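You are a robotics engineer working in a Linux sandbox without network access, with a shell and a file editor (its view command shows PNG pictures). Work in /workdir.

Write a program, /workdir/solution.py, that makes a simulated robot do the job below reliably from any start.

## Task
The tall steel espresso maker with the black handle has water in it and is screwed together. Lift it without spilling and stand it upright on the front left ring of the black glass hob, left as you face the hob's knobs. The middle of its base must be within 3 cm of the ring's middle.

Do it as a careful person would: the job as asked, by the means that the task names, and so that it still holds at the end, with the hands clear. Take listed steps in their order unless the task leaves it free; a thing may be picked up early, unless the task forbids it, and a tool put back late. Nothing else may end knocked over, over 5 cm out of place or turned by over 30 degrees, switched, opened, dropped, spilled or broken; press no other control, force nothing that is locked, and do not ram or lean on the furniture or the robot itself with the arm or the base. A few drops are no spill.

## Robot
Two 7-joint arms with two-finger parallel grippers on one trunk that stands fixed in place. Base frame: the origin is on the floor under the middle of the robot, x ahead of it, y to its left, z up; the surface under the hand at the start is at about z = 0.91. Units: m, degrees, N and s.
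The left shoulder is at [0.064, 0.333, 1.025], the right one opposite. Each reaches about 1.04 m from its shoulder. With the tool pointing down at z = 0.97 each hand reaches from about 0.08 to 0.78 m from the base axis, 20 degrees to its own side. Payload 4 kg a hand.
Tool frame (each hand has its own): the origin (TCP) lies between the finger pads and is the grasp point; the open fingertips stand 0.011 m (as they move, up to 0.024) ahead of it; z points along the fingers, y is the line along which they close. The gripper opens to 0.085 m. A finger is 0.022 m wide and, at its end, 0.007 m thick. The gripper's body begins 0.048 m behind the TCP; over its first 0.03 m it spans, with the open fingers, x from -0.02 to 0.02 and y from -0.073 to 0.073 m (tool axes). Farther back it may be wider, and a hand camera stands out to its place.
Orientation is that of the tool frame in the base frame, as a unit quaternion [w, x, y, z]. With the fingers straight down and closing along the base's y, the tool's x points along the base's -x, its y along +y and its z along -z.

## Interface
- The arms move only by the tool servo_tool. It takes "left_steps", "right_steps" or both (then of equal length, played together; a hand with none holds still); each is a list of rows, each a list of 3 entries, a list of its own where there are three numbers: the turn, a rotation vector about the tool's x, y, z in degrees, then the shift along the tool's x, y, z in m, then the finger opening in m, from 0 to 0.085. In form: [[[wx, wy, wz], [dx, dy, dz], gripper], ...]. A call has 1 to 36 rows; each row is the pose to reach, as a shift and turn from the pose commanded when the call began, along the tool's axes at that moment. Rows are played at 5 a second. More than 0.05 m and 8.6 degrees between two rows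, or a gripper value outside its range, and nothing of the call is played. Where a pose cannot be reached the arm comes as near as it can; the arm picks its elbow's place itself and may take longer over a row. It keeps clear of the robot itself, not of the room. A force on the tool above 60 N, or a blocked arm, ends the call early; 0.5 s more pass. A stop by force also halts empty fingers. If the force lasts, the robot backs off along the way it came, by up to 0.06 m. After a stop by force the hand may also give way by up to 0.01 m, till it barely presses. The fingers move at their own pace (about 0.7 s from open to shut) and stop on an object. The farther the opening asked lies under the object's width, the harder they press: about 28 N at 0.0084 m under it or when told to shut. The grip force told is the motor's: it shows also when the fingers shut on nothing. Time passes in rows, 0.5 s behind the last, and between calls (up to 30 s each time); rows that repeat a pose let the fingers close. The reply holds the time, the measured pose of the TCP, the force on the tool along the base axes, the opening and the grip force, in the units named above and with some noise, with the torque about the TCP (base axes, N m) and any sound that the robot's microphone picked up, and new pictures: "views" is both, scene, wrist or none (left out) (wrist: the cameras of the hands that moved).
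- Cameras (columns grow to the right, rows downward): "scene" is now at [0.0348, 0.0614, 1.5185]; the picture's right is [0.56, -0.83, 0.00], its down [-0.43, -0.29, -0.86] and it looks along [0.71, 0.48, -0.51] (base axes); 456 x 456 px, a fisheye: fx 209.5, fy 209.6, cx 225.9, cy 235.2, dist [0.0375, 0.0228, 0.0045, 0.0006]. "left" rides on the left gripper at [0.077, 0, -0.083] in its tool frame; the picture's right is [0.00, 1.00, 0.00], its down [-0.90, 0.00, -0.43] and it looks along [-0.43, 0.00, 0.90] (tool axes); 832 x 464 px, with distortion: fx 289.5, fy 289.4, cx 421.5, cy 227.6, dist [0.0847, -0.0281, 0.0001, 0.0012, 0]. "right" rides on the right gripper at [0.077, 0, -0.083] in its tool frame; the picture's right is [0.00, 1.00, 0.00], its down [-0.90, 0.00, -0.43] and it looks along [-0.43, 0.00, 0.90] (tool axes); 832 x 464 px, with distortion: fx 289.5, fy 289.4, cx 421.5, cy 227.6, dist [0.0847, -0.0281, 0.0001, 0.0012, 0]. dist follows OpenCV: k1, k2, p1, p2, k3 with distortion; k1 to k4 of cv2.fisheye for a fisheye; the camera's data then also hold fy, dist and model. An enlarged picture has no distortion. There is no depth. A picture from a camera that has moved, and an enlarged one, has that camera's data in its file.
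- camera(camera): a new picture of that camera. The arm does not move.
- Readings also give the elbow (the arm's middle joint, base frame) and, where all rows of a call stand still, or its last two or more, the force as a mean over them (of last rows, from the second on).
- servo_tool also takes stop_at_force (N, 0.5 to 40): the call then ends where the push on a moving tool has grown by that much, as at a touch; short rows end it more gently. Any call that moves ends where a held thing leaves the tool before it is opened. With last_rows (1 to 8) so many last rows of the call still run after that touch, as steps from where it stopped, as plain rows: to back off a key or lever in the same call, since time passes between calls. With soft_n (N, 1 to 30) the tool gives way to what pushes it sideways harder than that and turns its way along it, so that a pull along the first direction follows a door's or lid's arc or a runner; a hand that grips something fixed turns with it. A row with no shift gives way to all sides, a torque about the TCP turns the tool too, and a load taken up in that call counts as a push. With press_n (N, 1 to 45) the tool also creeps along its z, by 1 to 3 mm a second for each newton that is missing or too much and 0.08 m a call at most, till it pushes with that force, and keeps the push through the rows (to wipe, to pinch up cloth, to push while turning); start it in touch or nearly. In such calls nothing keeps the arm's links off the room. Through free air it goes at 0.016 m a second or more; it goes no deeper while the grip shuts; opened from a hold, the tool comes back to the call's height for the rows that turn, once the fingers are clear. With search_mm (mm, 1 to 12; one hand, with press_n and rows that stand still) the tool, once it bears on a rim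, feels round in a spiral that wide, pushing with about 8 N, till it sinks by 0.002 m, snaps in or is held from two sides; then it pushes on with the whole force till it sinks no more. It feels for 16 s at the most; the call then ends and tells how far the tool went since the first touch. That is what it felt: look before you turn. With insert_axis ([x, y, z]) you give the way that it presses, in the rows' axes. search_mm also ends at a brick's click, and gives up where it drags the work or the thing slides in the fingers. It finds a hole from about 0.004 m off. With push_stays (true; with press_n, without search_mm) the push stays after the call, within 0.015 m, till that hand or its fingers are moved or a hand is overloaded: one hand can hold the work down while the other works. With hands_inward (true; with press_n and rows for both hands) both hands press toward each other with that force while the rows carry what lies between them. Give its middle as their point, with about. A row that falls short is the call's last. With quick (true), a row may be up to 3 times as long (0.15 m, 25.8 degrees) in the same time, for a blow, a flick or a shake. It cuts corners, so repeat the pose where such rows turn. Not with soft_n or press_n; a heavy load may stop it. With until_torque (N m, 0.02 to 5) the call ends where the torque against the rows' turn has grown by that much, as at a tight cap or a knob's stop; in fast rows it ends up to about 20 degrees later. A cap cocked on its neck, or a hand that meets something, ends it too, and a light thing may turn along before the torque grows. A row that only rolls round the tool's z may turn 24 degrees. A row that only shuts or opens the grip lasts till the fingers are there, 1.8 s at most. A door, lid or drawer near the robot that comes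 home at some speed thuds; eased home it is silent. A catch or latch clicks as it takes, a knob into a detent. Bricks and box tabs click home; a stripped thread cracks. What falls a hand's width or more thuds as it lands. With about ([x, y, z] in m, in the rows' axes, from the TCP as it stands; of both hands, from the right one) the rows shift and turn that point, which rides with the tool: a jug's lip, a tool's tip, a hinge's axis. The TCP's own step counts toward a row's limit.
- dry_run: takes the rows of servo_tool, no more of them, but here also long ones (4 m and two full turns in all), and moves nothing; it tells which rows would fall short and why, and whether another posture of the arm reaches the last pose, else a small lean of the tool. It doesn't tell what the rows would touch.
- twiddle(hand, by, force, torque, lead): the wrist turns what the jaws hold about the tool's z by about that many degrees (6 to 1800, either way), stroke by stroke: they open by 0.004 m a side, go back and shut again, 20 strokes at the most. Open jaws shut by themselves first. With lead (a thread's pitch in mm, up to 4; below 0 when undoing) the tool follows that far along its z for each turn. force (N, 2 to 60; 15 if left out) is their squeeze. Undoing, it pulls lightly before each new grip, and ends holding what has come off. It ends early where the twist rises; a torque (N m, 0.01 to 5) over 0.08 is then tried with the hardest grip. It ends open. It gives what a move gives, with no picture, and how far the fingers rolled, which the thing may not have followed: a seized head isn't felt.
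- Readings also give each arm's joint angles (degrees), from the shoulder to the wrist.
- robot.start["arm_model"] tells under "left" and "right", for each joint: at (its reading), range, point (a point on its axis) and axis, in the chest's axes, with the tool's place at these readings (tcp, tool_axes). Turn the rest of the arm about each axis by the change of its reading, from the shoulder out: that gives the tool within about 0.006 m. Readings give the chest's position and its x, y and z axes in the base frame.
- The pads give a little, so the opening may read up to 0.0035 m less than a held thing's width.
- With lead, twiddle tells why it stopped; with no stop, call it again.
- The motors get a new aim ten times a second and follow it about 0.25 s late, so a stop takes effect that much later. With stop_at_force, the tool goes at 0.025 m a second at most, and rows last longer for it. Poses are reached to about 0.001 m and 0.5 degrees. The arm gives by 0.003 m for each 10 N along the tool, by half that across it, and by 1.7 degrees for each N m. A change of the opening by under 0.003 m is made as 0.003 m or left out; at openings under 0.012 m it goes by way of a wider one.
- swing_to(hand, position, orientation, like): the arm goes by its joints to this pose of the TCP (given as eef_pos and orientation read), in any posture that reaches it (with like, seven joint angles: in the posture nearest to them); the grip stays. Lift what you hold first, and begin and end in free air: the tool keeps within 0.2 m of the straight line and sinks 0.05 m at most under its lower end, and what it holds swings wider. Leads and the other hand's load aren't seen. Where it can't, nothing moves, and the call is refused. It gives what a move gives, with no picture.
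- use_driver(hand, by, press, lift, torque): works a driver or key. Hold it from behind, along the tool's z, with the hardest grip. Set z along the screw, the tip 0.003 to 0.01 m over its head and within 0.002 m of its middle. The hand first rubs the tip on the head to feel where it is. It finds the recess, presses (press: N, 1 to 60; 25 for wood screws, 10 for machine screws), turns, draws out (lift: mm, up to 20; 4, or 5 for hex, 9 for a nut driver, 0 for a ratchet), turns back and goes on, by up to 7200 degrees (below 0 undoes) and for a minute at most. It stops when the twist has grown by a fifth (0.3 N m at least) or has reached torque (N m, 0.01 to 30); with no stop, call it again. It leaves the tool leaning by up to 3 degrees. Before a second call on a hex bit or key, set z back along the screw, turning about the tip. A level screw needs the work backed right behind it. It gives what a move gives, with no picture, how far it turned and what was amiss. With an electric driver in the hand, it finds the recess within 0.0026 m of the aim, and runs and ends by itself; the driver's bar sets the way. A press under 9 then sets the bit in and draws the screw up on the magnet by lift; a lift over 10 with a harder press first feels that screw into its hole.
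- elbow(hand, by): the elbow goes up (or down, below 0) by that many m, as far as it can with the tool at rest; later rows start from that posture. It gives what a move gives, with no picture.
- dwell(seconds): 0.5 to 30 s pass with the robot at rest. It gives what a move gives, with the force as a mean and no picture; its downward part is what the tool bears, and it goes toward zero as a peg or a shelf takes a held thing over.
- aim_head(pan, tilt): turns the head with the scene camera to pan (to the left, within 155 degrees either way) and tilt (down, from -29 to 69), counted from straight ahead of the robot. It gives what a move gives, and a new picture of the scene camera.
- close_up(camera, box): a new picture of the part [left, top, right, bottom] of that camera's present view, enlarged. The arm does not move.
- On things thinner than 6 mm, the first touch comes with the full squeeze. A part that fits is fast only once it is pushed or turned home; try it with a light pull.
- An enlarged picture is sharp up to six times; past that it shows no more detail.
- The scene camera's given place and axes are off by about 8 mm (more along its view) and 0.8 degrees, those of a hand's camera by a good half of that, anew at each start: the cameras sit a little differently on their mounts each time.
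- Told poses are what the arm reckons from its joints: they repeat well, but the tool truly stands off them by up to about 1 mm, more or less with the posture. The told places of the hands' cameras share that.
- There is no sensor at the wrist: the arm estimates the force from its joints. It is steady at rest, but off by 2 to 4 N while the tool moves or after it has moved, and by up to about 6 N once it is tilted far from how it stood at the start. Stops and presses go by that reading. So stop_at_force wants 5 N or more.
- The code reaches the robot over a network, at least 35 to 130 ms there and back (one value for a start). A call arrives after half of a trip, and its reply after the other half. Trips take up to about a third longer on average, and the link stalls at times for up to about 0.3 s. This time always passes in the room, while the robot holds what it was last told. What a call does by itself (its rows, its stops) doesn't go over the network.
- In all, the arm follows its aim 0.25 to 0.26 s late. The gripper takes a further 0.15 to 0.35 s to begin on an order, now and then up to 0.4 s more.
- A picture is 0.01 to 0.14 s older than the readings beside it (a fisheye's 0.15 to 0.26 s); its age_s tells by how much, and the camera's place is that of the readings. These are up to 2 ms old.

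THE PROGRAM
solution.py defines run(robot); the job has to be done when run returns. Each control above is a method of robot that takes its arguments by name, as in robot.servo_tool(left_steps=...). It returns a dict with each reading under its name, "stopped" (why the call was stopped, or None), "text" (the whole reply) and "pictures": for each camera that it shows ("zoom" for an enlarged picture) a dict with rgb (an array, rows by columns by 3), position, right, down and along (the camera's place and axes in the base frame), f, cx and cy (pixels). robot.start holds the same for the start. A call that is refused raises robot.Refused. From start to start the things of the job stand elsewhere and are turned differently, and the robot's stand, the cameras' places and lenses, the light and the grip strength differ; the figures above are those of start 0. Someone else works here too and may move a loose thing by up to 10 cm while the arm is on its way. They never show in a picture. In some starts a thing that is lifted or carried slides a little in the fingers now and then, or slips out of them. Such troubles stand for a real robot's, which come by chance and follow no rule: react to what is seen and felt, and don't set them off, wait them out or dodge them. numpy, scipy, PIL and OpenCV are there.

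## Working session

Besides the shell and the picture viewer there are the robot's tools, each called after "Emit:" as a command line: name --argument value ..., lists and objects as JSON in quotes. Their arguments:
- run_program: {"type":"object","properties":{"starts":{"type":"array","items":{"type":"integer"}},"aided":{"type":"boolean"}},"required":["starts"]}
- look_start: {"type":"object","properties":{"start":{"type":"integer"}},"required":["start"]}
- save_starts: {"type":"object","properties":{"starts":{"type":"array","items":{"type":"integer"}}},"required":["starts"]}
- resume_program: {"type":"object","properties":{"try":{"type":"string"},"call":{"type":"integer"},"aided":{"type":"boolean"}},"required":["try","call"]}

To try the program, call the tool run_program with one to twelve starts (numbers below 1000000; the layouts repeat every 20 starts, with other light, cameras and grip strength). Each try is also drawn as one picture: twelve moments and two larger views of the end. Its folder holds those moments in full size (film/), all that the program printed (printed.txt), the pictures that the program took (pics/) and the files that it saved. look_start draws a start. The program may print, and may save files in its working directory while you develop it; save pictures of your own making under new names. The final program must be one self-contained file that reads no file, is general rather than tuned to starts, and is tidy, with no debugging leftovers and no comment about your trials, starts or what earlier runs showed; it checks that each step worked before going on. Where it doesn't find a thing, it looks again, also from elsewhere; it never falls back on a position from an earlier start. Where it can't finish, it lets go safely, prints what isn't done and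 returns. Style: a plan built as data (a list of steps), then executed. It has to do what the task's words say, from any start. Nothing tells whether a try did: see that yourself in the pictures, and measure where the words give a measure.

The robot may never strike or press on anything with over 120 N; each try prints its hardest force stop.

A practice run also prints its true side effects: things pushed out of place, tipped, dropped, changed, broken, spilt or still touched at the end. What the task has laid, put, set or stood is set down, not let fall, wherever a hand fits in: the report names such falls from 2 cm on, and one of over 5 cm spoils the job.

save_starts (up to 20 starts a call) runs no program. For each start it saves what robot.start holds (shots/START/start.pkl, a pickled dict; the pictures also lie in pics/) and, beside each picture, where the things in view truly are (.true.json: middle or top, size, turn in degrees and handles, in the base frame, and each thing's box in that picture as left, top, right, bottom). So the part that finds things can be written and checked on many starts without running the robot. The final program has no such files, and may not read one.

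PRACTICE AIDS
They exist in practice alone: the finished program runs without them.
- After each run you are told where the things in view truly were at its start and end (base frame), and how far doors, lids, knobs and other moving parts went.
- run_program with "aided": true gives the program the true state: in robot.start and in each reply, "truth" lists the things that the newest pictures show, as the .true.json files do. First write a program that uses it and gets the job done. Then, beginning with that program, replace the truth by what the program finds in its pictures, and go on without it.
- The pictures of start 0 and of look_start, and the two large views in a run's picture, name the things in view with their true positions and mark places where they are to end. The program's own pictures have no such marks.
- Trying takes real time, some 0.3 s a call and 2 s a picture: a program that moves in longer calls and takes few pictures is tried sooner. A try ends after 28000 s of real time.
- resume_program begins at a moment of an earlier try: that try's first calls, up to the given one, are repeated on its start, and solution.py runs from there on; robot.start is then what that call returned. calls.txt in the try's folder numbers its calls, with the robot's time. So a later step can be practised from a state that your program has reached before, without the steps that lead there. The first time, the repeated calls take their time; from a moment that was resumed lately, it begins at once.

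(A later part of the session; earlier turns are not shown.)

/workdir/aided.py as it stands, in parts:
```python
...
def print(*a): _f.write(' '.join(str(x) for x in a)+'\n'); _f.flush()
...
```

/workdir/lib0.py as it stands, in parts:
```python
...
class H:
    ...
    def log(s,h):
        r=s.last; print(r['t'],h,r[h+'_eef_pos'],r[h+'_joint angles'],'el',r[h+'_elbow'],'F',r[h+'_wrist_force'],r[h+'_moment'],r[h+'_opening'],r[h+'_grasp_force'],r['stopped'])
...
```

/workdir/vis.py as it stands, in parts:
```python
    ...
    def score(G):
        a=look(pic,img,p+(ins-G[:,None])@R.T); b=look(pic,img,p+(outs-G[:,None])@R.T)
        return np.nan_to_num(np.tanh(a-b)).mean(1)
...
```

View /workdir/pics/a.png

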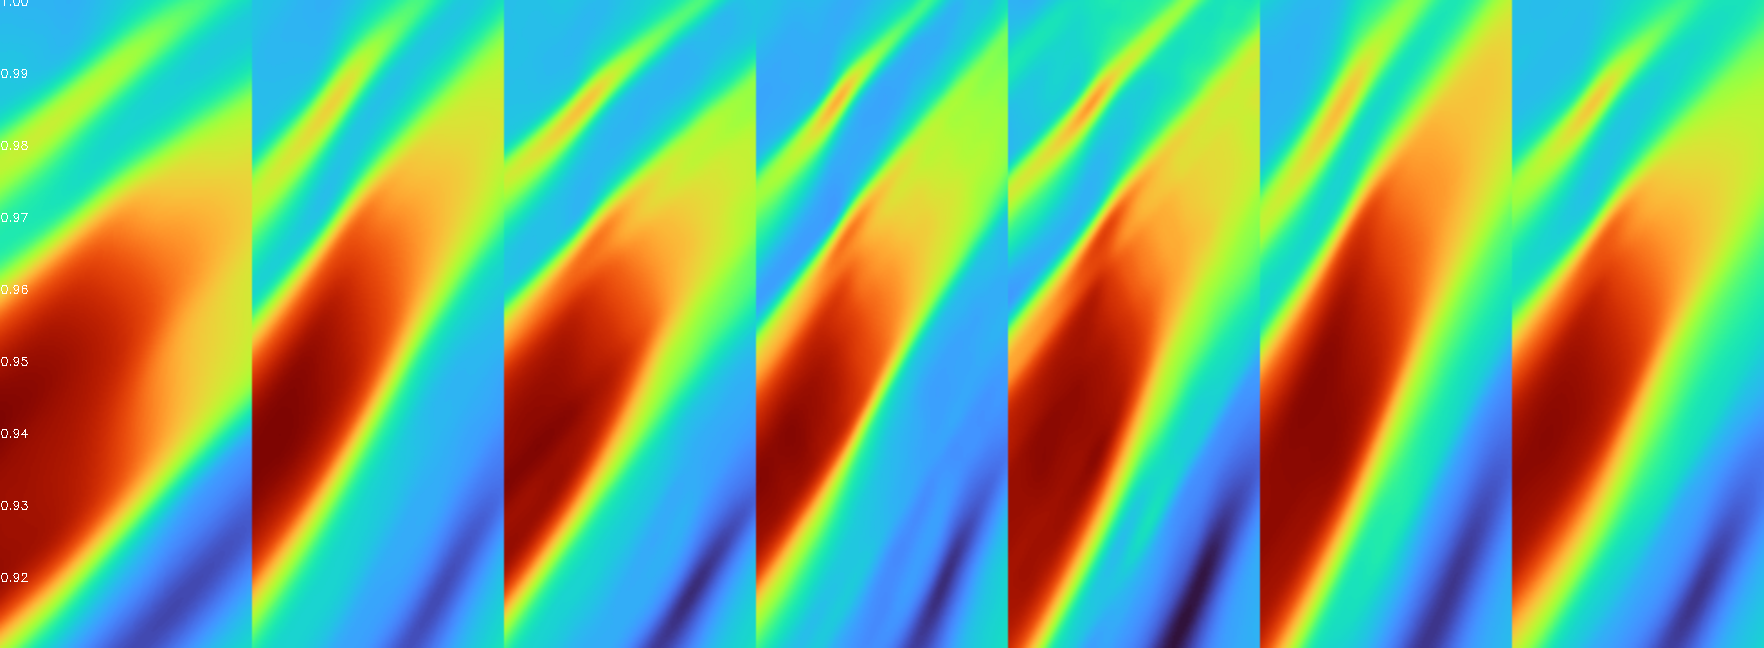

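```bash
cd /workdir; cat > det.py <<'E'
import numpy as np, cv2
UP=np.array([0,0,1.])
HOB=0.912
def project(pic,P):
    X,Y,Z=np.moveaxis((P-pic['position'])@np.array([pic['right'],pic['down'],pic['along']]).T,-1,0)
    Z=np.maximum(Z,1e-3); x,y=X/Z,Y/Z; r2=x*x+y*y
    if pic.get('model')=='fisheye':
        r=np.sqrt(r2)+1e-9; t=np.arctan(r); s=t*np.polyval([*pic['dist'][::-1],1],t*t)/r; x,y=x*s,y*s
    elif pic.get('model')=='radial':
        k1,k2,p1,p2,k3=pic['dist']; q=np.minimum(r2,2.5); s=np.polyval([k3,k2,k1,1],q)
        x,y=x*s+2*p1*x*y+p2*(q+2*x*x),y*s+p1*(q+2*y*y)+2*p2*x*y
    return pic['cx']+pic['f']*x,pic['cy']+pic.get('fy',pic['f'])*y
def lum(pic,blur): return np.log(cv2.GaussianBlur(pic['rgb'].astype(np.float32).mean(2),(0,0),blur)+12)
def look(pic,img,P):
    x,y=(np.float32(a).reshape(len(P),-1) for a in project(pic,P))
    return cv2.remap(img,x,y,cv2.INTER_LINEAR,borderValue=np.nan).reshape(P.shape[:-1])
def grid(centre,reach,step):
    ax=[b+s*np.arange(-np.ceil(r/s),np.ceil(r/s)+1) for b,r,s in np.broadcast(centre,reach,step)]
    return np.stack(np.meshgrid(*ax,indexing='ij'),-1).reshape(-1,len(ax))
def batch(score,G): return np.concatenate([score(G[i:i+1000]) for i in range(0,len(G),1000)])
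def search(score,centre,reach,step,rounds=3):
    for _ in range(rounds):
        G=grid(centre,reach,step); S=batch(score,G)
        centre,reach,step=G[np.argmax(S)],np.multiply(step,1.2),np.divide(step,2.5)
    return centre,S.max()
def arcs(pic,G,profile,span,n):
    a=np.arctan2(pic['position'][1]-G[:,1],pic['position'][0]-G[:,0])[:,None,None]+np.radians(np.linspace(-span,span,n))
    r,z=np.array(profile).T[:,:,None]
    return np.stack(np.broadcast_arrays(G[:,0,None,None]+r*np.cos(a),G[:,1,None,None]+r*np.sin(a),HOB+z),-1)
def step(a,b,k=0.4): return np.nan_to_num(np.tanh((a-b)/k)).mean(-1)
PROFILE=[(0.0368,0.0745),(0.0368,0.0825),(0.0368,0.066),(0.0368,0.0585),(0.0368,0.0505),(0.041,0.040),(0.053,0.002),(0.032,0.170),(0.0372,0.115)]
def parts(pic,img,G):
    line,above,below,collar,neck,cone,foot,lid,body=np.moveaxis(look(pic,img,arcs(pic,G,PROFILE,72,17)),1,0)
    return np.stack([step(line,np.maximum(above,below)),step(neck,collar),step(cone,foot,0.8),step(lid,body,0.8)],-1)
E
cat > t1.py <<'E'
import pickle,time
from det import *
S=pickle.load(open('cal.pkl','rb'))
for name in ['hob','end','look0','mid0','near0','back','check']:
    for s in S:
        if s['n']!=name or 'espresso maker boiler' not in s['th']: continue
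        c=np.array(s['th']['espresso maker boiler']['centre'][:2]); pic=s['pic']; t=time.time()
        img=lum(pic,0.8); sc=lambda G:parts(pic,img,G).mean(1)
        G=grid([0.8,-0.05],[0.25,0.45],0.004) if s['hand']=='scene' else grid(c+0.0013,0.14,0.003)
        V=batch(sc,G); b=G[V.argmax()]; far=np.linalg.norm(G-b,axis=1)>0.04
        b,v=search(sc,b,0.005,0.001)
        d=(c-pic['position'][:2]); d/=np.linalg.norm(d); e=b-c
        print(name,s['run'],'depth %.1f lat %.1f'%(1000*e@d,1000*(d[0]*e[1]-d[1]*e[0])),'score %.2f next %.2f'%(v,V[far].max()),parts(pic,img,b[None])[0].round(2),'%.1fs'%(time.time()-t))
E
python3 t1.py
```

```text
hob 004_start0 depth -33.8 lat 13.4 score 0.83 next 0.52 [0.81 0.9  0.93 0.7 ] 0.3s
hob 004_start17 depth 0.5 lat -3.4 score 0.90 next 0.55 [0.83 0.96 0.93 0.89] 0.3s
hob 004_start19 depth 27.0 lat -8.1 score 0.87 next 0.36 [0.72 0.94 0.96 0.84] 0.3s
hob 004_start9 depth -3.0 lat 12.5 score 0.71 next 0.49 [0.58 0.85 0.9  0.53] 0.2s
hob 006_start20 depth -10.7 lat 8.5 score 0.87 next 0.35 [0.81 0.95 0.94 0.78] 0.3s
hob 006_start23 depth 1.9 lat 2.7 score 0.88 next 0.30 [0.8  0.91 0.91 0.88] 0.3s
hob 006_start27 depth 2.1 lat -2.0 score 0.91 next 0.56 [0.84 0.98 0.96 0.89] 0.3s
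hob 006_start28 depth 34.5 lat -9.0 score 0.91 next 0.40 [0.83 0.96 0.96 0.92] 0.3s
hob 006_start29 depth 9.7 lat 3.3 score 0.70 next 0.54 [0.6  0.84 0.84 0.53] 0.3s
hob 006_start32 depth 6.9 lat 6.0 score 0.90 next 0.29 [0.81 0.94 0.96 0.88] 0.3s
end 004_start17 depth -5.2 lat -5.5 score 0.82 next 0.58 [0.6  0.9  0.96 0.82] 0.2s
end 004_start19 depth 19.8 lat -9.6 score 0.83 next 0.37 [0.59 0.94 0.97 0.83] 0.4s
end 004_start9 depth 7.0 lat 14.0 score 0.86 next 0.49 [0.65 0.92 0.96 0.9 ] 0.2s
end 006_start20 depth 0.1 lat 4.1 score 0.79 next 0.39 [0.49 0.96 0.96 0.76] 0.3s
end 006_start23 depth -2.2 lat 3.9 score 0.82 next 0.33 [0.62 0.9  0.97 0.81] 0.3s
end 006_start27 depth -0.7 lat -3.5 score 0.81 next 0.57 [0.54 0.91 0.96 0.85] 0.3s
end 006_start28 depth 17.3 lat -5.4 score 0.87 next 0.40 [0.75 0.94 0.98 0.82] 0.3s
end 006_start29 depth -5.7 lat 3.1 score 0.84 next 0.54 [0.59 0.9  0.97 0.91] 0.2s
end 006_start32 depth 9.7 lat 5.8 score 0.84 next 0.27 [0.61 0.94 0.97 0.83] 0.3s
look0 004_start0 depth 2.1 lat 1.1 score 0.88 next 0.25 [0.89 0.95 0.86 0.83] 0.1s
look0 004_start17 depth -2.0 lat -2.8 score 0.87 next 0.33 [0.82 0.89 0.89 0.88] 0.1s
look0 004_start19 depth -0.8 lat 0.5 score 0.88 next 0.23 [0.87 0.92 0.9  0.84] 0.1s
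look0 004_start9 depth 1.4 lat 0.5 score 0.78 next 0.29 [0.83 0.78 0.84 0.67] 0.1s
look0 006_start20 depth 3.5 lat -2.2 score 0.91 next 0.22 [0.89 0.98 0.85 0.89] 0.1s
look0 006_start23 depth 0.1 lat -0.5 score 0.89 next 0.20 [0.87 0.94 0.9  0.87] 0.1s
look0 006_start27 depth 0.2 lat -0.1 score 0.88 next 0.39 [0.87 0.92 0.83 0.91] 0.1s
look0 006_start28 depth 0.4 lat 0.1 score 0.89 next 0.28 [0.83 0.97 0.9  0.87] 0.1s
look0 006_start29 depth 0.5 lat 1.2 score 0.82 next 0.32 [0.77 0.9  0.9  0.74] 0.1s
look0 006_start32 depth -1.9 lat 1.0 score 0.90 next 0.23 [0.89 0.96 0.88 0.89] 0.1s
mid0 004_start0 depth 1.5 lat -0.2 score 0.88 next 0.47 [0.95 0.93 0.8  0.84] 0.1s
mid0 004_start17 depth -0.6 lat -2.2 score 0.82 next 0.36 [0.89 0.81 0.85 0.74] 0.1s
mid0 004_start19 depth -1.4 lat 0.0 score 0.85 next 0.43 [0.85 0.87 0.88 0.81] 0.1s
mid0 004_start9 depth 1.4 lat -0.3 score 0.71 next 0.39 [0.85 0.69 0.78 0.53] 0.1s
mid0 006_start20 depth 1.3 lat -1.1 score 0.89 next 0.44 [0.94 0.93 0.86 0.84] 0.1s
mid0 006_start23 depth 0.7 lat -0.5 score 0.85 next 0.36 [0.9  0.92 0.85 0.74] 0.1s
mid0 006_start27 depth -0.1 lat 0.6 score 0.82 next 0.42 [0.86 0.75 0.84 0.83] 0.1s
mid0 006_start28 depth -0.0 lat 1.5 score 0.88 next 0.40 [0.9  0.97 0.92 0.74] 0.1s
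mid0 006_start29 depth -1.3 lat 0.4 score 0.70 next 0.36 [0.81 0.69 0.87 0.43] 0.1s
mid0 006_start32 depth -1.9 lat 1.9 score 0.89 next 0.44 [0.93 0.97 0.91 0.75] 0.1s
near0 004_start0 depth 1.1 lat 0.3 score 0.81 next 0.41 [0.96 0.78 0.78 0.71] 0.1s
near0 004_start17 depth 0.3 lat -1.3 score 0.82 next 0.35 [0.92 0.91 0.69 0.77] 0.1s
near0 004_start19 depth -0.7 lat -0.5 score 0.79 next 0.35 [0.8  0.9  0.77 0.71] 0.1s
near0 004_start9 depth 1.1 lat -0.7 score 0.74 next 0.39 [0.88 0.69 0.85 0.54] 0.1s
near0 006_start20 depth 1.1 lat -0.8 score 0.85 next 0.40 [0.97 0.87 0.77 0.79] 0.1s
near0 006_start23 depth 1.1 lat 0.1 score 0.83 next 0.36 [0.9  0.89 0.82 0.71] 0.1s
near0 006_start27 depth 0.5 lat 0.5 score 0.82 next 0.39 [0.93 0.82 0.73 0.8 ] 0.1s
near0 006_start28 depth -0.5 lat 1.8 score 0.82 next 0.37 [0.88 0.88 0.78 0.74] 0.1s
near0 006_start29 depth -0.0 lat 0.9 score 0.73 next 0.38 [0.9  0.75 0.83 0.45] 0.1s
near0 006_start32 depth -1.3 lat 1.2 score 0.83 next 0.43 [0.94 0.92 0.74 0.72] 0.1s
back 004_start17 depth -0.1 lat -1.2 score 0.81 next 0.40 [0.82 0.98 0.89 0.53] 0.1s
back 004_start19 depth -0.6 lat 0.6 score 0.80 next 0.41 [0.91 0.98 0.9  0.4 ] 0.1s
back 004_start9 depth 1.0 lat 0.5 score 0.77 next 0.32 [0.88 0.9  0.86 0.45] 0.1s
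back 006_start20 depth 1.4 lat -1.2 score 0.84 next 0.41 [0.95 0.9  0.89 0.62] 0.1s
back 006_start23 depth 0.5 lat 0.4 score 0.76 next 0.36 [0.93 0.94 0.82 0.34] 0.1s
back 006_start27 depth -0.1 lat 0.8 score 0.84 next 0.34 [0.86 0.95 0.91 0.64] 0.1s
back 006_start28 depth 0.4 lat 1.1 score 0.75 next 0.36 [0.83 0.97 0.84 0.37] 0.1s
back 006_start29 depth -1.1 lat 0.8 score 0.76 next 0.39 [0.86 0.97 0.82 0.39] 0.1s
back 006_start32 depth -1.4 lat 1.2 score 0.79 next 0.40 [0.86 0.95 0.82 0.54] 0.1s
check 004_start17 depth -0.5 lat -3.4 score 0.94 next 0.31 [0.92 0.99 0.93 0.93] 0.1s
check 004_start19 depth -0.2 lat 0.0 score 0.93 next 0.30 [0.88 0.98 0.95 0.93] 0.1s
check 004_start9 depth 1.7 lat 0.5 score 0.89 next 0.25 [0.9  0.95 0.85 0.86] 0.1s
check 006_start20 depth 3.8 lat -2.1 score 0.91 next 0.23 [0.91 0.98 0.89 0.85] 0.1s
check 006_start23 depth 0.5 lat 0.2 score 0.86 next 0.26 [0.86 0.92 0.85 0.8 ] 0.1s
check 006_start27 depth 1.0 lat -0.0 score 0.92 next 0.21 [0.88 0.99 0.92 0.9 ] 0.1s
check 006_start28 depth 0.1 lat 0.2 score 0.83 next 0.22 [0.79 0.92 0.84 0.76] 0.1s
check 006_start29 depth 0.5 lat 1.0 score 0.84 next 0.28 [0.84 0.93 0.84 0.76] 0.1s
check 006_start32 depth -1.0 lat 1.3 score 0.85 next 0.23 [0.86 0.9  0.84 0.82] 0.1s
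```

```bash
cd /workdir; cat >> det.py <<'E'
def find_pot(pic,centre,reach,stp=0.003):
    img=lum(pic,0.8); sc=lambda G:parts(pic,img,G)@[0.4,0.3,0.15,0.15]
    return search(sc,centre,reach,stp,4)
E
cat > t2.py <<'E'
import pickle,time
from det import *
S=pickle.load(open('cal.pkl','rb'))
# side view: vertical plane through the axis and the handle; top view at lid height
A=[];B=[]
for name in ['hob','look0','near0','at','check']:
    a=[];b=[]
    for s in S:
        if s['n']!=name or 'espresso maker boiler' not in s['th']: continue
        t=s['th']['espresso maker boiler']; c=np.array(t['centre'][:2]); pic=s['pic']
        if name=='hob': c,_=find_pot(pic,c,0.06)
        h=np.array([np.cos(np.radians(t['yaw'])),np.sin(np.radians(t['yaw'])),0]); c=np.array([*c,0])
        X,Z=np.meshgrid(np.arange(-0.07,0.09,0.0005),np.arange(1.13,1.05,-0.0005))
        x,y=project(pic,c+X[...,None]*h+Z[...,None]*UP)
        i=cv2.remap(pic['rgb'],np.float32(x),np.float32(y),cv2.INTER_CUBIC); i=(255*(i/255.)**0.6).astype(np.uint8)
        i[::20,::20]=(255,0,0); i[1::20,::20]=(255,0,0); i[::20,1::20]=(255,0,0); a.append(i)
    A.append(np.hstack(a[-5:]))
cv2.imwrite('pics/a.png',np.vstack(A)[...,::-1])
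E
python3 t2.py
```

```text
(no output)
```

View /workdir/pics/a.png

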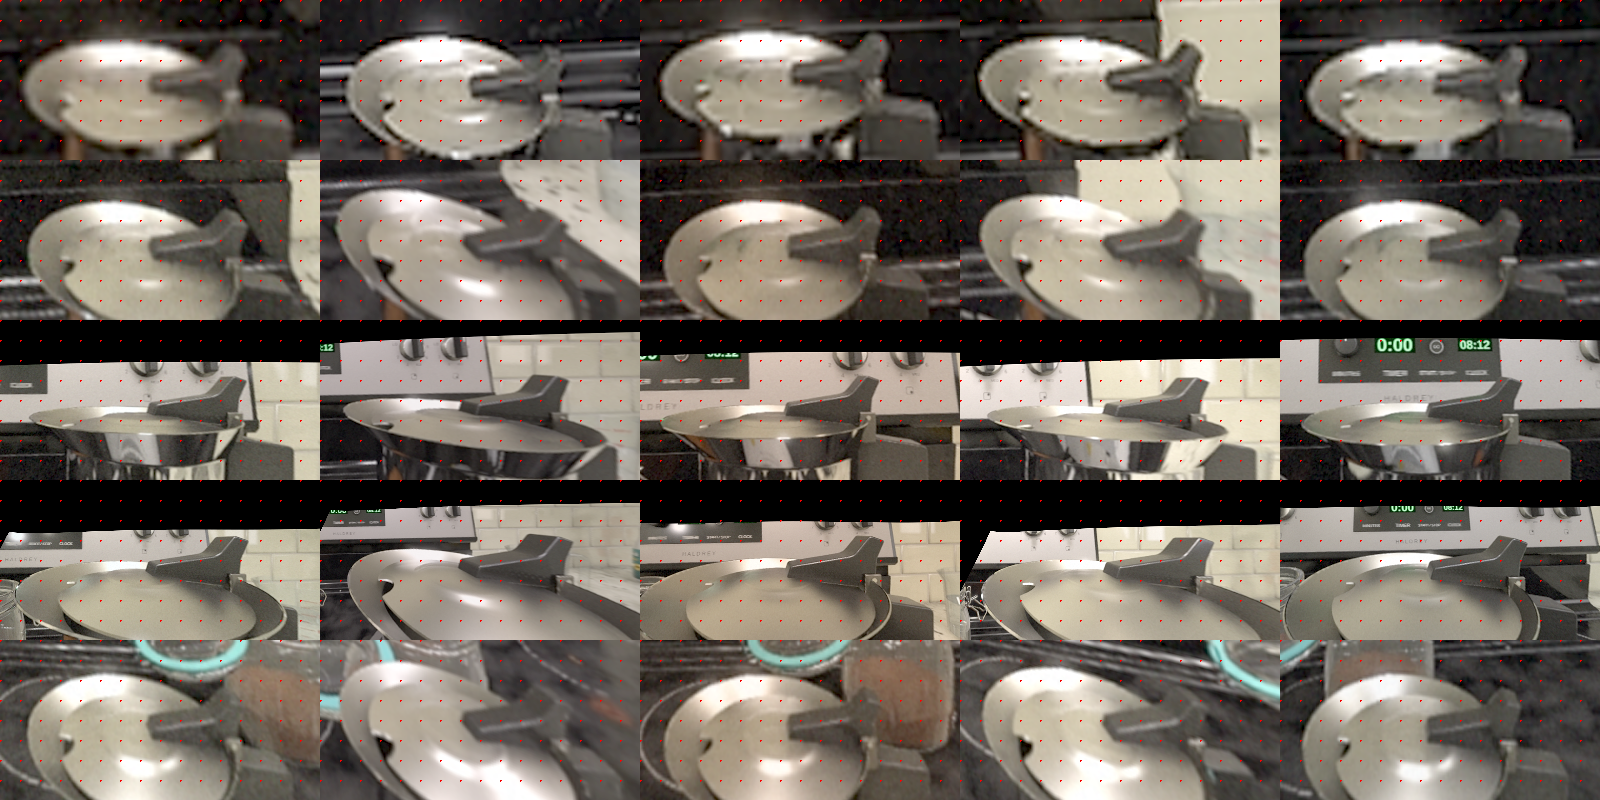

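```bash
cd /workdir; cat >> det.py <<'E'
def find_handle(pic,xy):
    img=lum(pic,0.8); r=np.linspace(0.012,0.034,8); side=np.array([0,-0.016,0.016])[:,None]; z=np.array([0.175,0.168,0.168])[:,None]
    def sc(G):
        a=np.radians(G[:,:,None]); c,s=np.cos(a),np.sin(a)
        P=np.stack(np.broadcast_arrays(xy[0]+r*c-side*s,xy[1]+r*s+side*c,HOB+z),-1)
        core,a,b=np.moveaxis(look(pic,img,P),1,0)
        return (step(a,core,1.0)+step(b,core,1.0))/2
    G=grid([0],180,3); V=batch(sc,G); b=G[V.argmax(),0]
    return b,V.max(),V[np.abs((G[:,0]-b+180)%360-180)>35].max()
def ring_score(pic,img,G,w,rad=0.095):
    line,a,b=np.moveaxis(look(pic,img,arcs(pic,G,[(rad,0),(rad-w,0),(rad+w,0)],176,45)),1,0)
    return step(line,np.maximum(a,b),0.3)
E
cat > t3.py <<'E'
import pickle,time
from det import *
S=pickle.load(open('cal.pkl','rb'))
for name in ['hob','end','look0','check']:
    o=[]
    for s in S:
        if s['n']!=name or 'espresso maker boiler' not in s['th']: continue
        t=s['th']['espresso maker boiler']; c=np.array(t['centre'][:2]); pic=s['pic']
        c,v=find_pot(pic,c,0.06); y,a,b=find_handle(pic,c); o.append('%d(%.2f/%.2f)'%(y-t['yaw'],a,b))
    print(name,*o)
for name in ['hob','ring','check']:
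    for s in S:
        if s['n']!=name or 'front left ring' not in s['th']: continue
        c=np.array(s['th']['front left ring']['top'][:2]); pic=s['pic']; img=lum(pic,0.8)
        sc=lambda G:ring_score(pic,img,G,0.008)
        G=grid([0.8,-0.05],[0.3,0.5],0.003) if name=='hob' else grid(c+0.0013,0.1,0.002)
        V=batch(sc,G); o=[]
        for k in range(3):
            b=G[V.argmax()]; V[np.linalg.norm(G-b,axis=1)<0.05]=-9; b,v=search(sc,b,0.004,0.001); o.append('%s %.2f'%(np.round(1000*(b-c),1),v))
        print(name,s['run'],*o)
E
time python3 t3.py
```

```text
hob -38(0.25/0.13) -11(0.45/0.21) -8(0.38/0.11) -11(0.38/0.14) -32(0.34/0.16) -8(0.35/0.10) -11(0.45/0.25) 25(0.35/0.16) 1(0.40/0.19) -8(0.35/0.16)
end -22(0.45/0.23) -16(0.45/0.15) -5(0.45/0.29) -28(0.43/0.15) -11(0.42/0.14) -19(0.45/0.21) 12(0.36/0.07) -2(0.47/0.24) -10(0.44/0.17)
look0 -29(0.46/0.37) -26(0.42/0.38) -38(0.43/0.29) -44(0.39/0.29) -8(0.51/0.31) -17(0.42/0.32) -14(0.54/0.37) -5(0.40/0.18) -20(0.43/0.40) -8(0.43/0.24)
check -19(0.56/0.28) -22(0.54/0.32) -17(0.48/0.30) -10(0.51/0.24) -23(0.47/0.33) 11(0.57/0.49) -6(0.46/0.19) -20(0.47/0.38) -22(0.47/0.38)
hob 004_start0 [ -20. -391.] 0.09 [-22.5  19. ] 0.12 [-165.  -655.8] 0.02
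hob 004_start17 [ 13.5 -20.3] 0.08 [ -20.2 -424.4] 0.07 [-172.4 -549.8] 0.03
hob 004_start19 [-189.8 -208.8] 0.12 [290.8  44.6] 0.08 [ 288. -447.] 0.05
hob 004_start9 [21.6  2.6] 0.05 [   3.5 -397.2] 0.05 [-144.8 -567.1] 0.02
hob 006_start20 [  6.2 -11. ] 0.10 [  -1.4 -399.2] 0.07 [-208.4 -195.8] 0.03
hob 006_start23 [  7.  -16.4] 0.07 [   6.8 -450.8] 0.06 [ 270.6 -411. ] 0.04
hob 006_start27 [ 271.  -414.8] 0.12 [ 15.2 -18.4] 0.10 [ -18.2 -423.2] 0.05
hob 006_start28 [-5.2  2.6] 0.07 [-129.4 -717. ] 0.06 [ 304.7 -434.3] 0.05
hob 006_start29 [  11.8 -454.2] 0.08 [ 13.2 -11.4] 0.08 [-177.8  290.2] 0.01
hob 006_start32 [ 7.6 27.2] 0.07 [  10.2 -408.8] 0.06 [ -19.2 -196.8] 0.03
ring 004_start0 [ 14.7 -15.7] 0.08 [-96.9  27.1] 0.03 [-66.7  90.5] -0.01
ring 004_start17 [  5.9 -21.5] 0.09 [-77.1  81.9] -0.03 [-87.1 -43.5] -0.02
ring 004_start19 [ 11.9 -15.7] 0.09 [-100.1   33.1] 0.01 [-67.1  91.1] -0.02
ring 004_start9 [ 14.2 -11.7] 0.05 [-98.1 -22.1] -0.02 [-18.5 -94.7] -0.04
ring 006_start20 [ 20.5 -16.5] 0.09 [-97.5  24.1] 0.03 [-59.3  86.6] 0.01
ring 006_start23 [ 15.9 -13.1] 0.10 [-19.3 -97.1] 0.02 [-97.7  19.3] -0.00
ring 006_start27 [ 4.  17.1] 0.11 [-94.3   5.1] 0.02 [-72.5  85.5] 0.01
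ring 006_start28 [ 0.9 19.7] 0.10 [-68.3  39.7] 0.01 [-25.3 -63.3] -0.00
ring 006_start29 [ 12.1 -12.3] 0.10 [-40.8 -91.5] 0.01 [-96.5  21.6] -0.02
ring 006_start32 [ 14.1 -12.7] 0.09 [-98.7  25.7] 0.03 [-98.1 -24.5] 0.01
check 004_start17 [-10.7 -20.1] 0.11 [-54.7  87.3] -0.02 [-76.3  13.3] -0.03
check 004_start19 [ -7.1 -18.5] 0.06 [-27.5  96.6] -0.02 [-67.5  13.5] -0.04
check 004_start9 [  5.9 -20.5] 0.09 [-50.   91.4] 0.03 [-92.3  -3.1] 0.02
check 006_start20 [  8.5 -23.9] 0.03 [-89.1  18.5] 0.04 [-20.5  83.1] 0.02
check 006_start23 [  4.3 -19.3] 0.10 [-72.7  85.7] 0.03 [-92.3  27.7] 0.02
check 006_start27 [ -3.9 -21.5] 0.06 [-99.1  18.5] 0.01 [-58.7  83.1] -0.01
check 006_start28 [ 6.5 17.1] 0.06 [-93.5 -12.1] 0.01 [-99.3  52.7] 0.01
check 006_start29 [  8.3 -17.3] 0.12 [-25.7  93.5] 0.03 [-96.1  29.5] 0.01
check 006_start32 [ 4.9 18.1] 0.06 [-94.9   7.3] 0.00 [-44.3  77.9] -0.01
real	0m9.828s
user	0m7.330s
sys	0m3.082s
```

```bash
cd /workdir; cat > t4.py <<'E'
import pickle,time,itertools
from det import *
S=pickle.load(open('cal.pkl','rb'))
for name in ['ring','check']:
    o=[]
    for s in S:
        if s['n']!=name or 'front left ring' not in s['th']: continue
        c=np.array(s['th']['front left ring']['top'][:2]); pic=s['pic']; img=lum(pic,0.8)
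        rr=np.arange(0.06,0.13,0.0005); v=look(pic,img,arcs(pic,c[None],[(r,0) for r in rr],176,45))[0]
        m=np.nanmedian(v,1); o.append(rr[m.argmax()].round(4))
    print(name,o)
L=[]
for s in S:
    if s['n'] in ['hob','end','look0','check'] and 'espresso maker boiler' in s['th']:
        t=s['th']['espresso maker boiler']; c,v=find_pot(s['pic'],np.array(t['centre'][:2]),0.05); L.append((s['n'],s['pic'],lum(s['pic'],0.8),c,t['yaw']))
pickle.dump(L,open('L.pkl','wb'))
E
python3 t4.py; cat > t5.py <<'E'
import pickle,itertools
from det import *
L=pickle.load(open('L.pkl','rb'))
def hull_score(pic,img,xy,G,z0,z1,w):
    pass
ims=[]
for n,pic,img,c,yaw in L:
    h=np.array([np.cos(np.radians(yaw)),np.sin(np.radians(yaw)),0]); l=np.cross(UP,h)
    X,Y=np.meshgrid(np.arange(-0.065,0.085,0.001),np.arange(0.06,-0.06,-0.001))
    x,y=project(pic,np.array([*c,1.087])+X[...,None]*h+Y[...,None]*l)
    i=cv2.remap(pic['rgb'],np.float32(x),np.float32(y),cv2.INTER_CUBIC); i=(255*(i/255.)**0.6).astype(np.uint8); i[60,65::5]=(255,0,0); ims.append(i)
while len(ims)%10: ims.append(ims[0]*0)
cv2.imwrite('pics/a.png',np.vstack([np.hstack(ims[k:k+10]) for k in range(0,len(ims),10)])[...,::-1])
E
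python3 t5.py
```

```text
ring [np.float64(0.1105), np.float64(0.109), np.float64(0.1115), np.float64(0.1105), np.float64(0.1165), np.float64(0.1115), np.float64(0.111), np.float64(0.111), np.float64(0.114), np.float64(0.1115)]
check [np.float64(0.109), np.float64(0.111), np.float64(0.1105), np.float64(0.113), np.float64(0.111), np.float64(0.111), np.float64(0.111), np.float64(0.111), np.float64(0.112)]
```

View /workdir/pics/a.png

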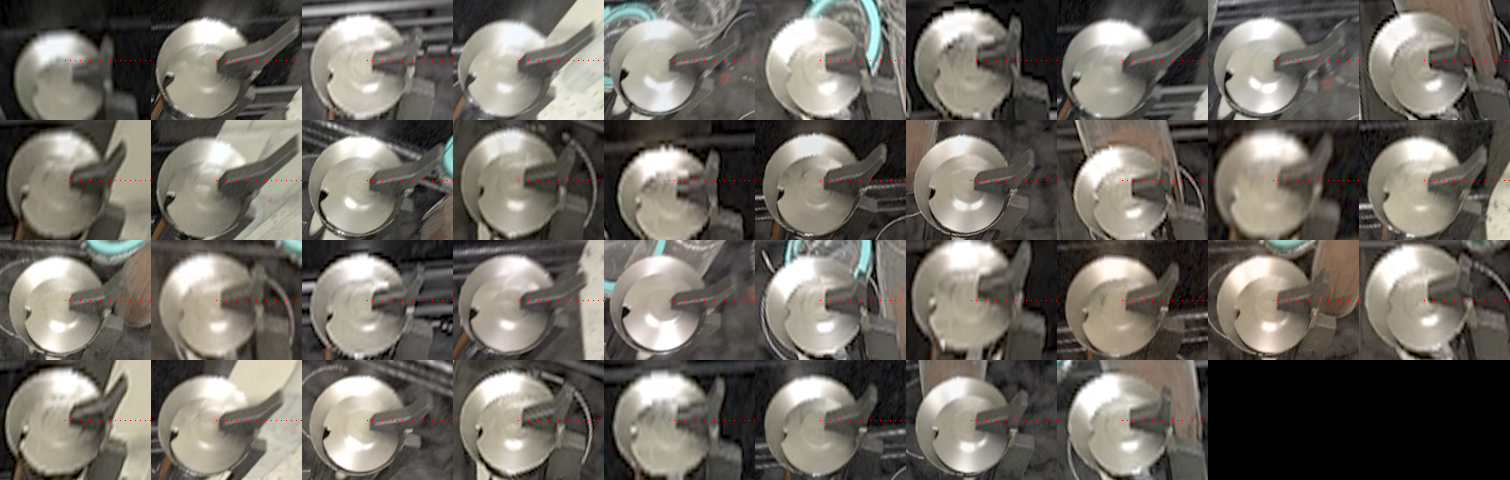

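```bash
cd /workdir; cat >> det.py <<'E'
LEVER=[(0.005,0.171),(0.006,0.176),(0.034,0.182),(0.042,0.182),(0.042,0.170)]
def find_handle(pic,xy,LEVER=LEVER,w=0.006,R=50,off=6):
    top=np.array([*xy,HOB+0.167]); eye=pic['position']
    lid=look(pic,lum(pic,0.6),top+np.pad(grid([0,0],0.07,0.001),((0,0),(0,1))).reshape(141,141,3))
    level=np.nanmedian(lid[45:96,45:96]); lid=np.nan_to_num(np.tanh((lid-level+0.45)/0.3)).T.copy()
    def match(yaw):
        h=np.array([np.cos(np.radians(yaw)),np.sin(np.radians(yaw)),0]); 
        P=np.array([np.array([*xy,HOB+z])+r*h+s*np.cross(UP,h) for r,z in LEVER for s in (-w,w)])
        flat=eye+(P-eye)*((top[2]-eye[2])/(P[:,2:]-eye[2]))-top
        T=np.zeros((125,125),np.float32)
        cv2.circle(T,np.int32(16*(62-off*h[:2])),16*R,1,-1,shift=4)
        cv2.fillConvexPoly(T,cv2.convexHull(np.int32(16*(62+1000*flat[:,:2]))),0,shift=4)
        return cv2.matchTemplate(lid,T,cv2.TM_CCOEFF_NORMED).max()
    Y=np.arange(-180,180,3); V=np.array([match(y) for y in Y]); b=Y[V.argmax()]
    return b,V.max(),V[np.abs((Y-b+180)%360-180)>35].max()
E
cat > t6.py <<'E'
import pickle,itertools,time
from det import *
L=pickle.load(open('L.pkl','rb'))
for kw in [{},dict(w=0.007),dict(LEVER=[(0.005,0.169),(0.006,0.175),(0.034,0.181),(0.042,0.181),(0.042,0.168)],w=0.007)]:
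  for name in ['hob','end','look0','check']:
    o=[]
    for n,pic,img,c,yaw in L:
        if n==name:
            y,a,b=find_handle(pic,c,**kw); o.append('%d(%.2f/%.2f)'%(y-yaw,a,a-b))
    print(name,*o)
E
time python3 t6.py
```

```text
hob -20(0.84/0.08) -23(0.85/0.14) -17(0.79/0.15) -35(0.72/0.12) -20(0.87/0.10) -29(0.86/0.13) -26(0.89/0.11) -23(0.65/0.07) -35(0.71/0.11) -20(0.85/0.14)
end -16(0.70/0.12) -16(0.77/0.14) -20(0.81/0.13) -16(0.77/0.11) -17(0.84/0.12) -16(0.72/0.14) -9(0.69/0.13) -17(0.85/0.14) -16(0.77/0.16)
look0 -47(0.87/0.07) -41(0.61/0.09) -44(0.88/0.08) -50(0.54/0.09) -29(0.89/0.12) -29(0.88/0.12) -29(0.89/0.11) -26(0.89/0.12) -35(0.54/0.10) -23(0.90/0.12)
check -37(0.70/0.09) -28(0.82/0.09) -32(0.83/0.11) -25(0.88/0.11) -26(0.86/0.11) -25(0.75/0.12) -21(0.86/0.13) -23(0.90/0.10) -19(0.86/0.12)
hob -17(0.84/0.09) -23(0.85/0.14) -17(0.80/0.15) -38(0.73/0.12) -17(0.87/0.11) -29(0.86/0.13) -26(0.89/0.11) -20(0.65/0.09) -32(0.71/0.12) -20(0.85/0.15)
end -16(0.70/0.12) -16(0.77/0.14) -20(0.81/0.14) -16(0.77/0.12) -17(0.84/0.13) -16(0.72/0.14) -9(0.69/0.14) -17(0.85/0.14) -16(0.77/0.16)
look0 -38(0.87/0.10) -41(0.62/0.09) -44(0.88/0.09) -50(0.54/0.09) -29(0.89/0.12) -29(0.88/0.12) -29(0.89/0.11) -26(0.89/0.12) -32(0.54/0.10) -20(0.90/0.14)
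check -34(0.71/0.11) -28(0.83/0.09) -32(0.83/0.11) -25(0.89/0.11) -23(0.86/0.12) -25(0.76/0.13) -21(0.86/0.14) -23(0.90/0.11) -19(0.87/0.12)
hob -17(0.85/0.08) -17(0.85/0.14) -14(0.79/0.15) -32(0.72/0.13) -14(0.88/0.11) -26(0.85/0.12) -17(0.90/0.14) -17(0.63/0.08) -32(0.70/0.11) -17(0.84/0.14)
end -13(0.71/0.12) -13(0.77/0.14) -20(0.81/0.12) -13(0.78/0.12) -14(0.85/0.13) -13(0.73/0.14) -3(0.69/0.12) -14(0.86/0.14) -13(0.78/0.15)
look0 -35(0.87/0.10) -32(0.62/0.09) -35(0.89/0.10) -38(0.54/0.10) -26(0.89/0.12) -26(0.88/0.11) -23(0.89/0.12) -17(0.90/0.15) -29(0.55/0.11) -17(0.90/0.14)
check -28(0.71/0.12) -25(0.83/0.08) -29(0.84/0.11) -19(0.89/0.13) -17(0.86/0.14) -22(0.76/0.12) -18(0.86/0.13) -20(0.90/0.12) -16(0.87/0.13)
real	0m17.279s
user	0m17.279s
sys	0m0.076s
```

```bash
cd /workdir; cat > t7.py <<'E'
import pickle,itertools,time
from det import *
S=pickle.load(open('cal.pkl','rb')); ims=[]
for s in S:
    if s['run'] in ('006_start20','006_start32','004_start0') and s['n'] in ('hob','look0','near0','check') and 'espresso maker boiler' in s['th']:
        t=s['th']['espresso maker boiler']; c=np.array(t['centre'][:2]); pic=s['pic']; yaw=t['yaw']
        if s['n']=='hob': c,_=find_pot(pic,c,0.05)
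        h=np.array([np.cos(np.radians(yaw)),np.sin(np.radians(yaw)),0]); l=np.cross(UP,h); C=np.array([*c,0])
        x0,y0=project(pic,C+1.08*UP); k=400/(0.14*pic['f']/np.dot(C+1.08*UP-pic['position'],pic['along']))
        M=np.array([[k,0,200-k*x0],[0,k,150-k*y0]]); I=cv2.warpAffine(pic['rgb'],M,(400,300),flags=cv2.INTER_CUBIC); I=(255*(I/255.)**0.6).astype(np.uint8)
        def dot(P,col):
            for x,y in zip(*project(pic,np.array(P))): cv2.circle(I,(int(k*(x-x0)+200),int(k*(y-y0)+150)),1,col,-1)
        dot([C+1.079*UP-0.006*h+0.05*(np.cos(a)*h+np.sin(a)*l) for a in np.arange(0,6.28,0.15)],(255,0,0))
        dot([C+(HOB+z)*UP+r*h+w*l for r,z in LEVER for w in (-0.006,0.006)],(0,255,0)); ims.append(I)
while len(ims)%4: ims.append(ims[0]*0)
cv2.imwrite('pics/a.png',np.vstack([np.hstack(ims[k:k+4]) for k in range(0,len(ims),4)])[...,::-1])
print([(t['name'],t) for t in s['th'].values() if 'maker' in t['name']])
E
python3 t7.py
```

```text
[('espresso maker boiler', {'name': 'espresso maker boiler', 'centre': [0.747, 0.104, 0.946], 'size': [0.104, 0.102, 0.068], 'yaw': -95.0, 'tilt': 0, 'foot_top_z': [0.912, 0.98]}), ('espresso maker lid', {'name': 'espresso maker lid', 'centre': [0.746, 0.097, 1.08], 'handles': [[0.746, 0.088, 1.087]], 'moves': 'turns', 'axis': [1.0, -0.08, 0.0], 'pivot': [0.743, 0.061, 1.082], 'now': -0.0, 'shut_open': [0.0, 108.0]}), ('espresso maker top', {'name': 'espresso maker top', 'centre': [0.746, 0.096, 1.024], 'size': [0.13, 0.1, 0.12], 'yaw': -95.0, 'tilt': 0, 'foot_top_z': [0.964, 1.084], 'handles': [[0.741, 0.038, 1.024]]})]
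```

View /workdir/pics/a.png

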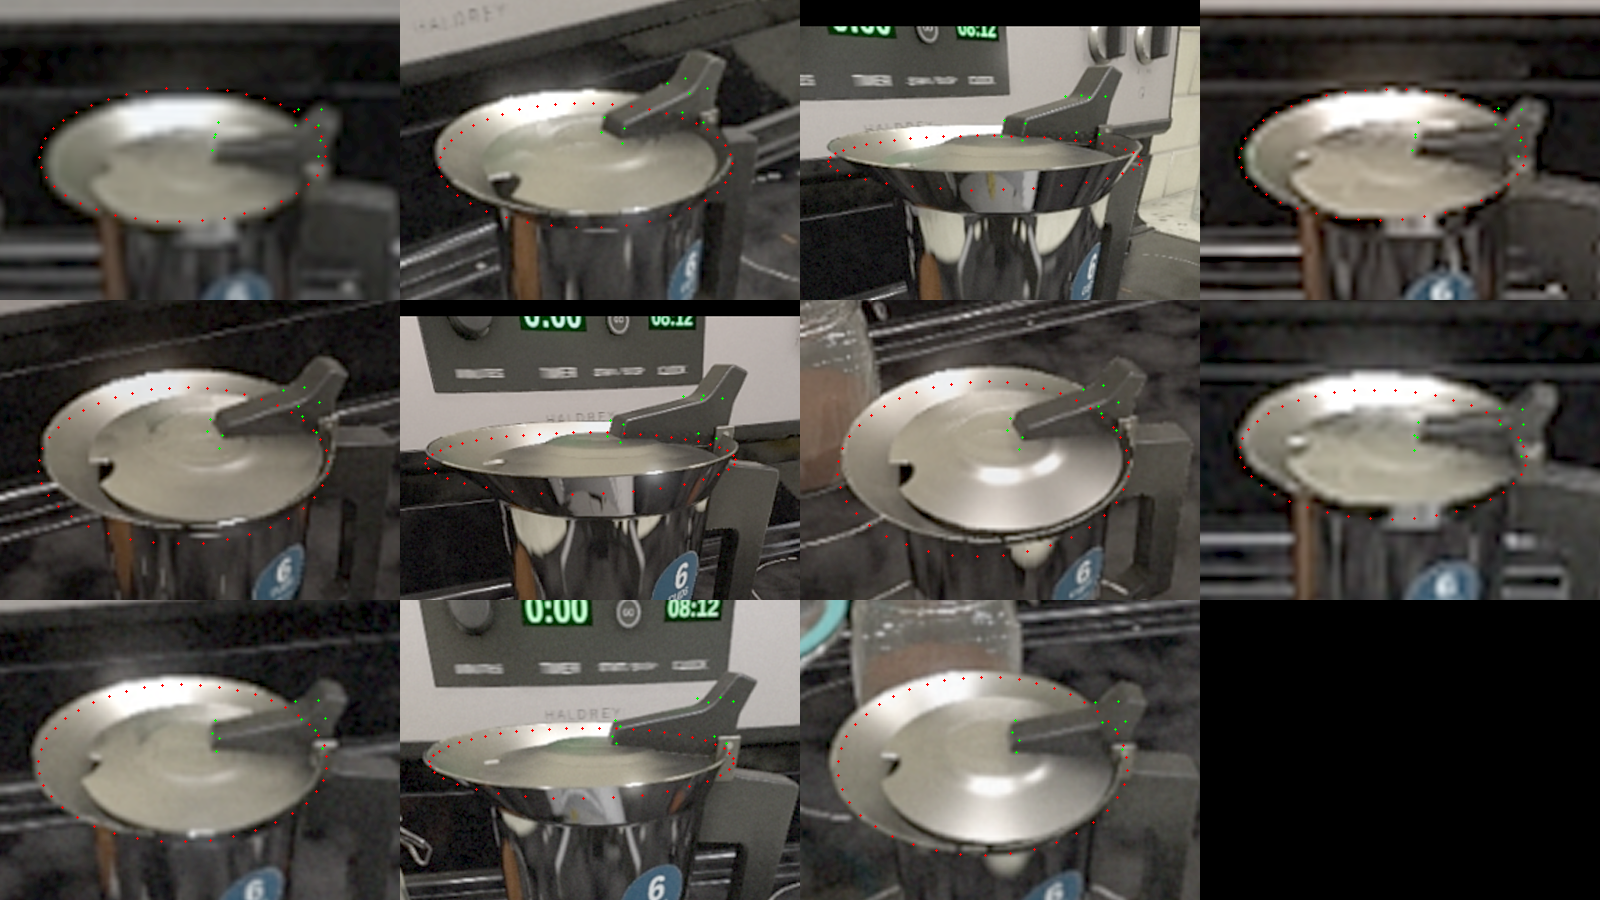

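```bash
cd /workdir; sed -i 's/top=np.array(\[\*xy,HOB+0.167\])/top=np.array([*xy,HOB+0.172])/; s/^LEVER=.*/LEVER=[(0.005,0.172),(0.006,0.176),(0.034,0.182),(0.042,0.182),(0.042,0.168)]/; s/R=50,off=6/R=49,off=5.5/' det.py
cat > t6.py <<'E'
import pickle,itertools,time
from det import *
L=pickle.load(open('L.pkl','rb'))
for kw in [{},dict(LEVER=[(0.005,0.171),(0.006,0.176),(0.034,0.182),(0.042,0.182),(0.042,0.165)],w=0.006)]:
  for name in ['hob','end','look0','check']:
    o=[]
    for n,pic,img,c,yaw in L:
        if n==name:
            y,a,b=find_handle(pic,c,**kw); o.append('%d(%.2f/%.2f)'%(y-yaw,a,a-b))
    print(name,*o)
E
time python3 t6.py
cat > t3.py <<'E'
import pickle,time
from det import *
S=pickle.load(open('cal.pkl','rb'))
for name in ['hob','ring','check']:
    for s in S:
        if s['n']!=name or 'front left ring' not in s['th']: continue
        c=np.array(s['th']['front left ring']['top'][:2]); pic=s['pic']; img=lum(pic,0.8)
        sc=lambda G:ring_score(pic,img,G,0.008,0.111)
        G=grid([0.8,-0.05],[0.3,0.5],0.003) if name=='hob' else grid(c+0.0013,0.1,0.002)
        V=batch(sc,G); o=[]
        for k in range(3):
            b=G[V.argmax()]; V[np.linalg.norm(G-b,axis=1)<0.05]=-9; b,v=search(sc,b,0.004,0.001); o.append('%s %.2f'%(np.round(1000*(b-c),1),v))
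        print(name,s['run'],*o)
E
python3 t3.py
```

```text
hob -5(0.80/0.04) -8(0.85/0.14) -8(0.86/0.13) -20(0.74/0.11) -5(0.90/0.11) -14(0.88/0.10) -8(0.90/0.13) -8(0.77/0.10) -14(0.75/0.11) -8(0.88/0.12)
end -4(0.73/0.13) -7(0.81/0.13) -11(0.84/0.12) -4(0.81/0.12) -5(0.87/0.12) -4(0.74/0.14) -3(0.81/0.14) -5(0.87/0.12) -7(0.81/0.14)
look0 -14(0.88/0.07) -23(0.57/0.08) -20(0.89/0.09) -26(0.48/0.08) -11(0.89/0.12) -8(0.88/0.09) -11(0.89/0.10) -8(0.91/0.13) -20(0.51/0.10) -8(0.91/0.13)
check -19(0.69/0.12) -10(0.82/0.10) -14(0.84/0.10) -10(0.88/0.12) -11(0.84/0.12) -13(0.73/0.13) -6(0.85/0.12) -8(0.89/0.09) -4(0.87/0.13)
hob -5(0.81/0.04) -5(0.85/0.13) -5(0.86/0.13) -14(0.74/0.11) -2(0.90/0.11) -8(0.88/0.12) -5(0.90/0.13) 1(0.77/0.10) -11(0.76/0.11) -5(0.88/0.12)
end -4(0.73/0.12) -4(0.81/0.13) -8(0.85/0.13) -1(0.82/0.12) -2(0.87/0.13) -4(0.74/0.13) 0(0.82/0.13) -2(0.87/0.13) -4(0.82/0.14)
look0 -11(0.88/0.08) -11(0.58/0.07) -11(0.89/0.07) -20(0.49/0.07) -8(0.90/0.13) -8(0.89/0.11) -11(0.89/0.11) -5(0.91/0.13) -14(0.52/0.08) -5(0.92/0.14)
check -19(0.70/0.12) -4(0.82/0.10) -11(0.84/0.10) -7(0.89/0.13) -8(0.85/0.12) -7(0.73/0.11) -3(0.86/0.12) -8(0.90/0.11) -4(0.87/0.14)
hob 004_start0 [ -13.  -407.2] 0.10 [-11.6   5.2] 0.08 [-182.2  144. ] 0.04
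hob 004_start17 [ 0.8 -5.8] 0.91 [  -2.3 -434.3] 0.91 [-155.4 -594.4] 0.06
hob 004_start19 [25.8 -3.4] 0.35 [  15.1 -438.2] 0.27 [-101.8  177.2] 0.03
hob 004_start9 [  -4.6 -416. ] 0.82 [ 6.2 17.8] 0.33 [-154.   166.4] 0.05
hob 006_start20 [  -6.6 -414.4] 0.53 [-0.8  3.6] 0.59 [-138.2  172.1] 0.03
hob 006_start23 [-1.   2.4] 0.86 [  -2.  -430.6] 0.77 [-143.4  172.6] 0.02
hob 006_start27 [ 1.2 -4.2] 0.93 [  -1.8 -434.6] 0.92 [-160.8 -587.8] 0.06
hob 006_start28 [28.  -6.6] 0.12 [  29.4 -451.6] 0.09 [-166.6 -701.1] 0.04
hob 006_start29 [-3.2  1.8] 0.88 [   1.  -433.8] 0.45 [-150.2 -596. ] 0.07
hob 006_start32 [   1.6 -427. ] 0.89 [9.4 6.2] 0.78 [-150.8 -587.8] 0.05
ring 004_start0 [2.9 0.3] 0.94 [-84.7   2.1] 0.01 [-80.9  95.5] -0.04
ring 004_start17 [-1.1 -3.1] 0.89 [-91.5  64.3] 0.02 [-68.5   9.5] -0.03
ring 004_start19 [ 0.5 -0.3] 0.91 [-86.6  41.4] 0.02 [-83.9 -13.1] -0.04
ring 004_start9 [1.6 2.5] 0.91 [-73.  -96.5] -0.00 [-98.7 -51.4] -0.04
ring 006_start20 [ 3.7 -2.9] 0.68 [-50.5  66.3] 0.05 [-79.2 -26.9] 0.00
ring 006_start23 [ 1.1 -0.1] 0.82 [-24.3 -82.9] 0.08 [-72.7 -66.5] 0.01
ring 006_start27 [ 0.9 -1.7] 0.78 [-96.5  23.1] -0.01 [-85.   99.1] -0.01
ring 006_start28 [2.1 0. ] 0.76 [-26.5 -79.9] 0.05 [-93.5 -80.5] 0.02
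ring 006_start29 [0.3 2.9] 0.84 [-21.6 -81.1] 0.03 [-96.  -80.3] 0.02
ring 006_start32 [ 0.7 -0.3] 0.81 [-89.3 -89.3] 0.00 [-79.7 -23.9] -0.00
check 004_start17 [-2.9 -2.4] 0.66 [-74.1  41.7] 0.02 [-99.9  -7.9] 0.04
check 004_start19 [ 1.3 -0.3] 0.73 [-91.   -5.3] 0.03 [-69.2  87.1] -0.05
check 004_start9 [3.3 0.1] 0.71 [-92.1  65.3] 0.05 [-38.3  63.3] -0.00
check 006_start20 [ 2.7 -3.5] 0.52 [-74.9  95.3] 0.03 [-95.   -6.3] 0.02
check 006_start23 [ 0.1 -1.1] 0.61 [-65.5  72.5] 0.06 [-94.4 -81.9] 0.03
check 006_start27 [ 1.  -1.7] 0.51 [-7.1 99.5] 0.00 [-89.9  66.9] -0.01
check 006_start28 [ 0.5 -1.5] 0.51 [-90.8  82.7] 0.03 [-76.1 -72.4] 0.00
check 006_start29 [2.1 1.5] 0.67 [-83.8  41.1] 0.05 [-14.3  78.7] 0.03
check 006_start32 [-0.5  0.5] 0.56 [-89.6  79.8] 0.02 [-95.9  -1.3] 0.03
real	0m10.511s
user	0m10.541s
sys	0m0.066s
```

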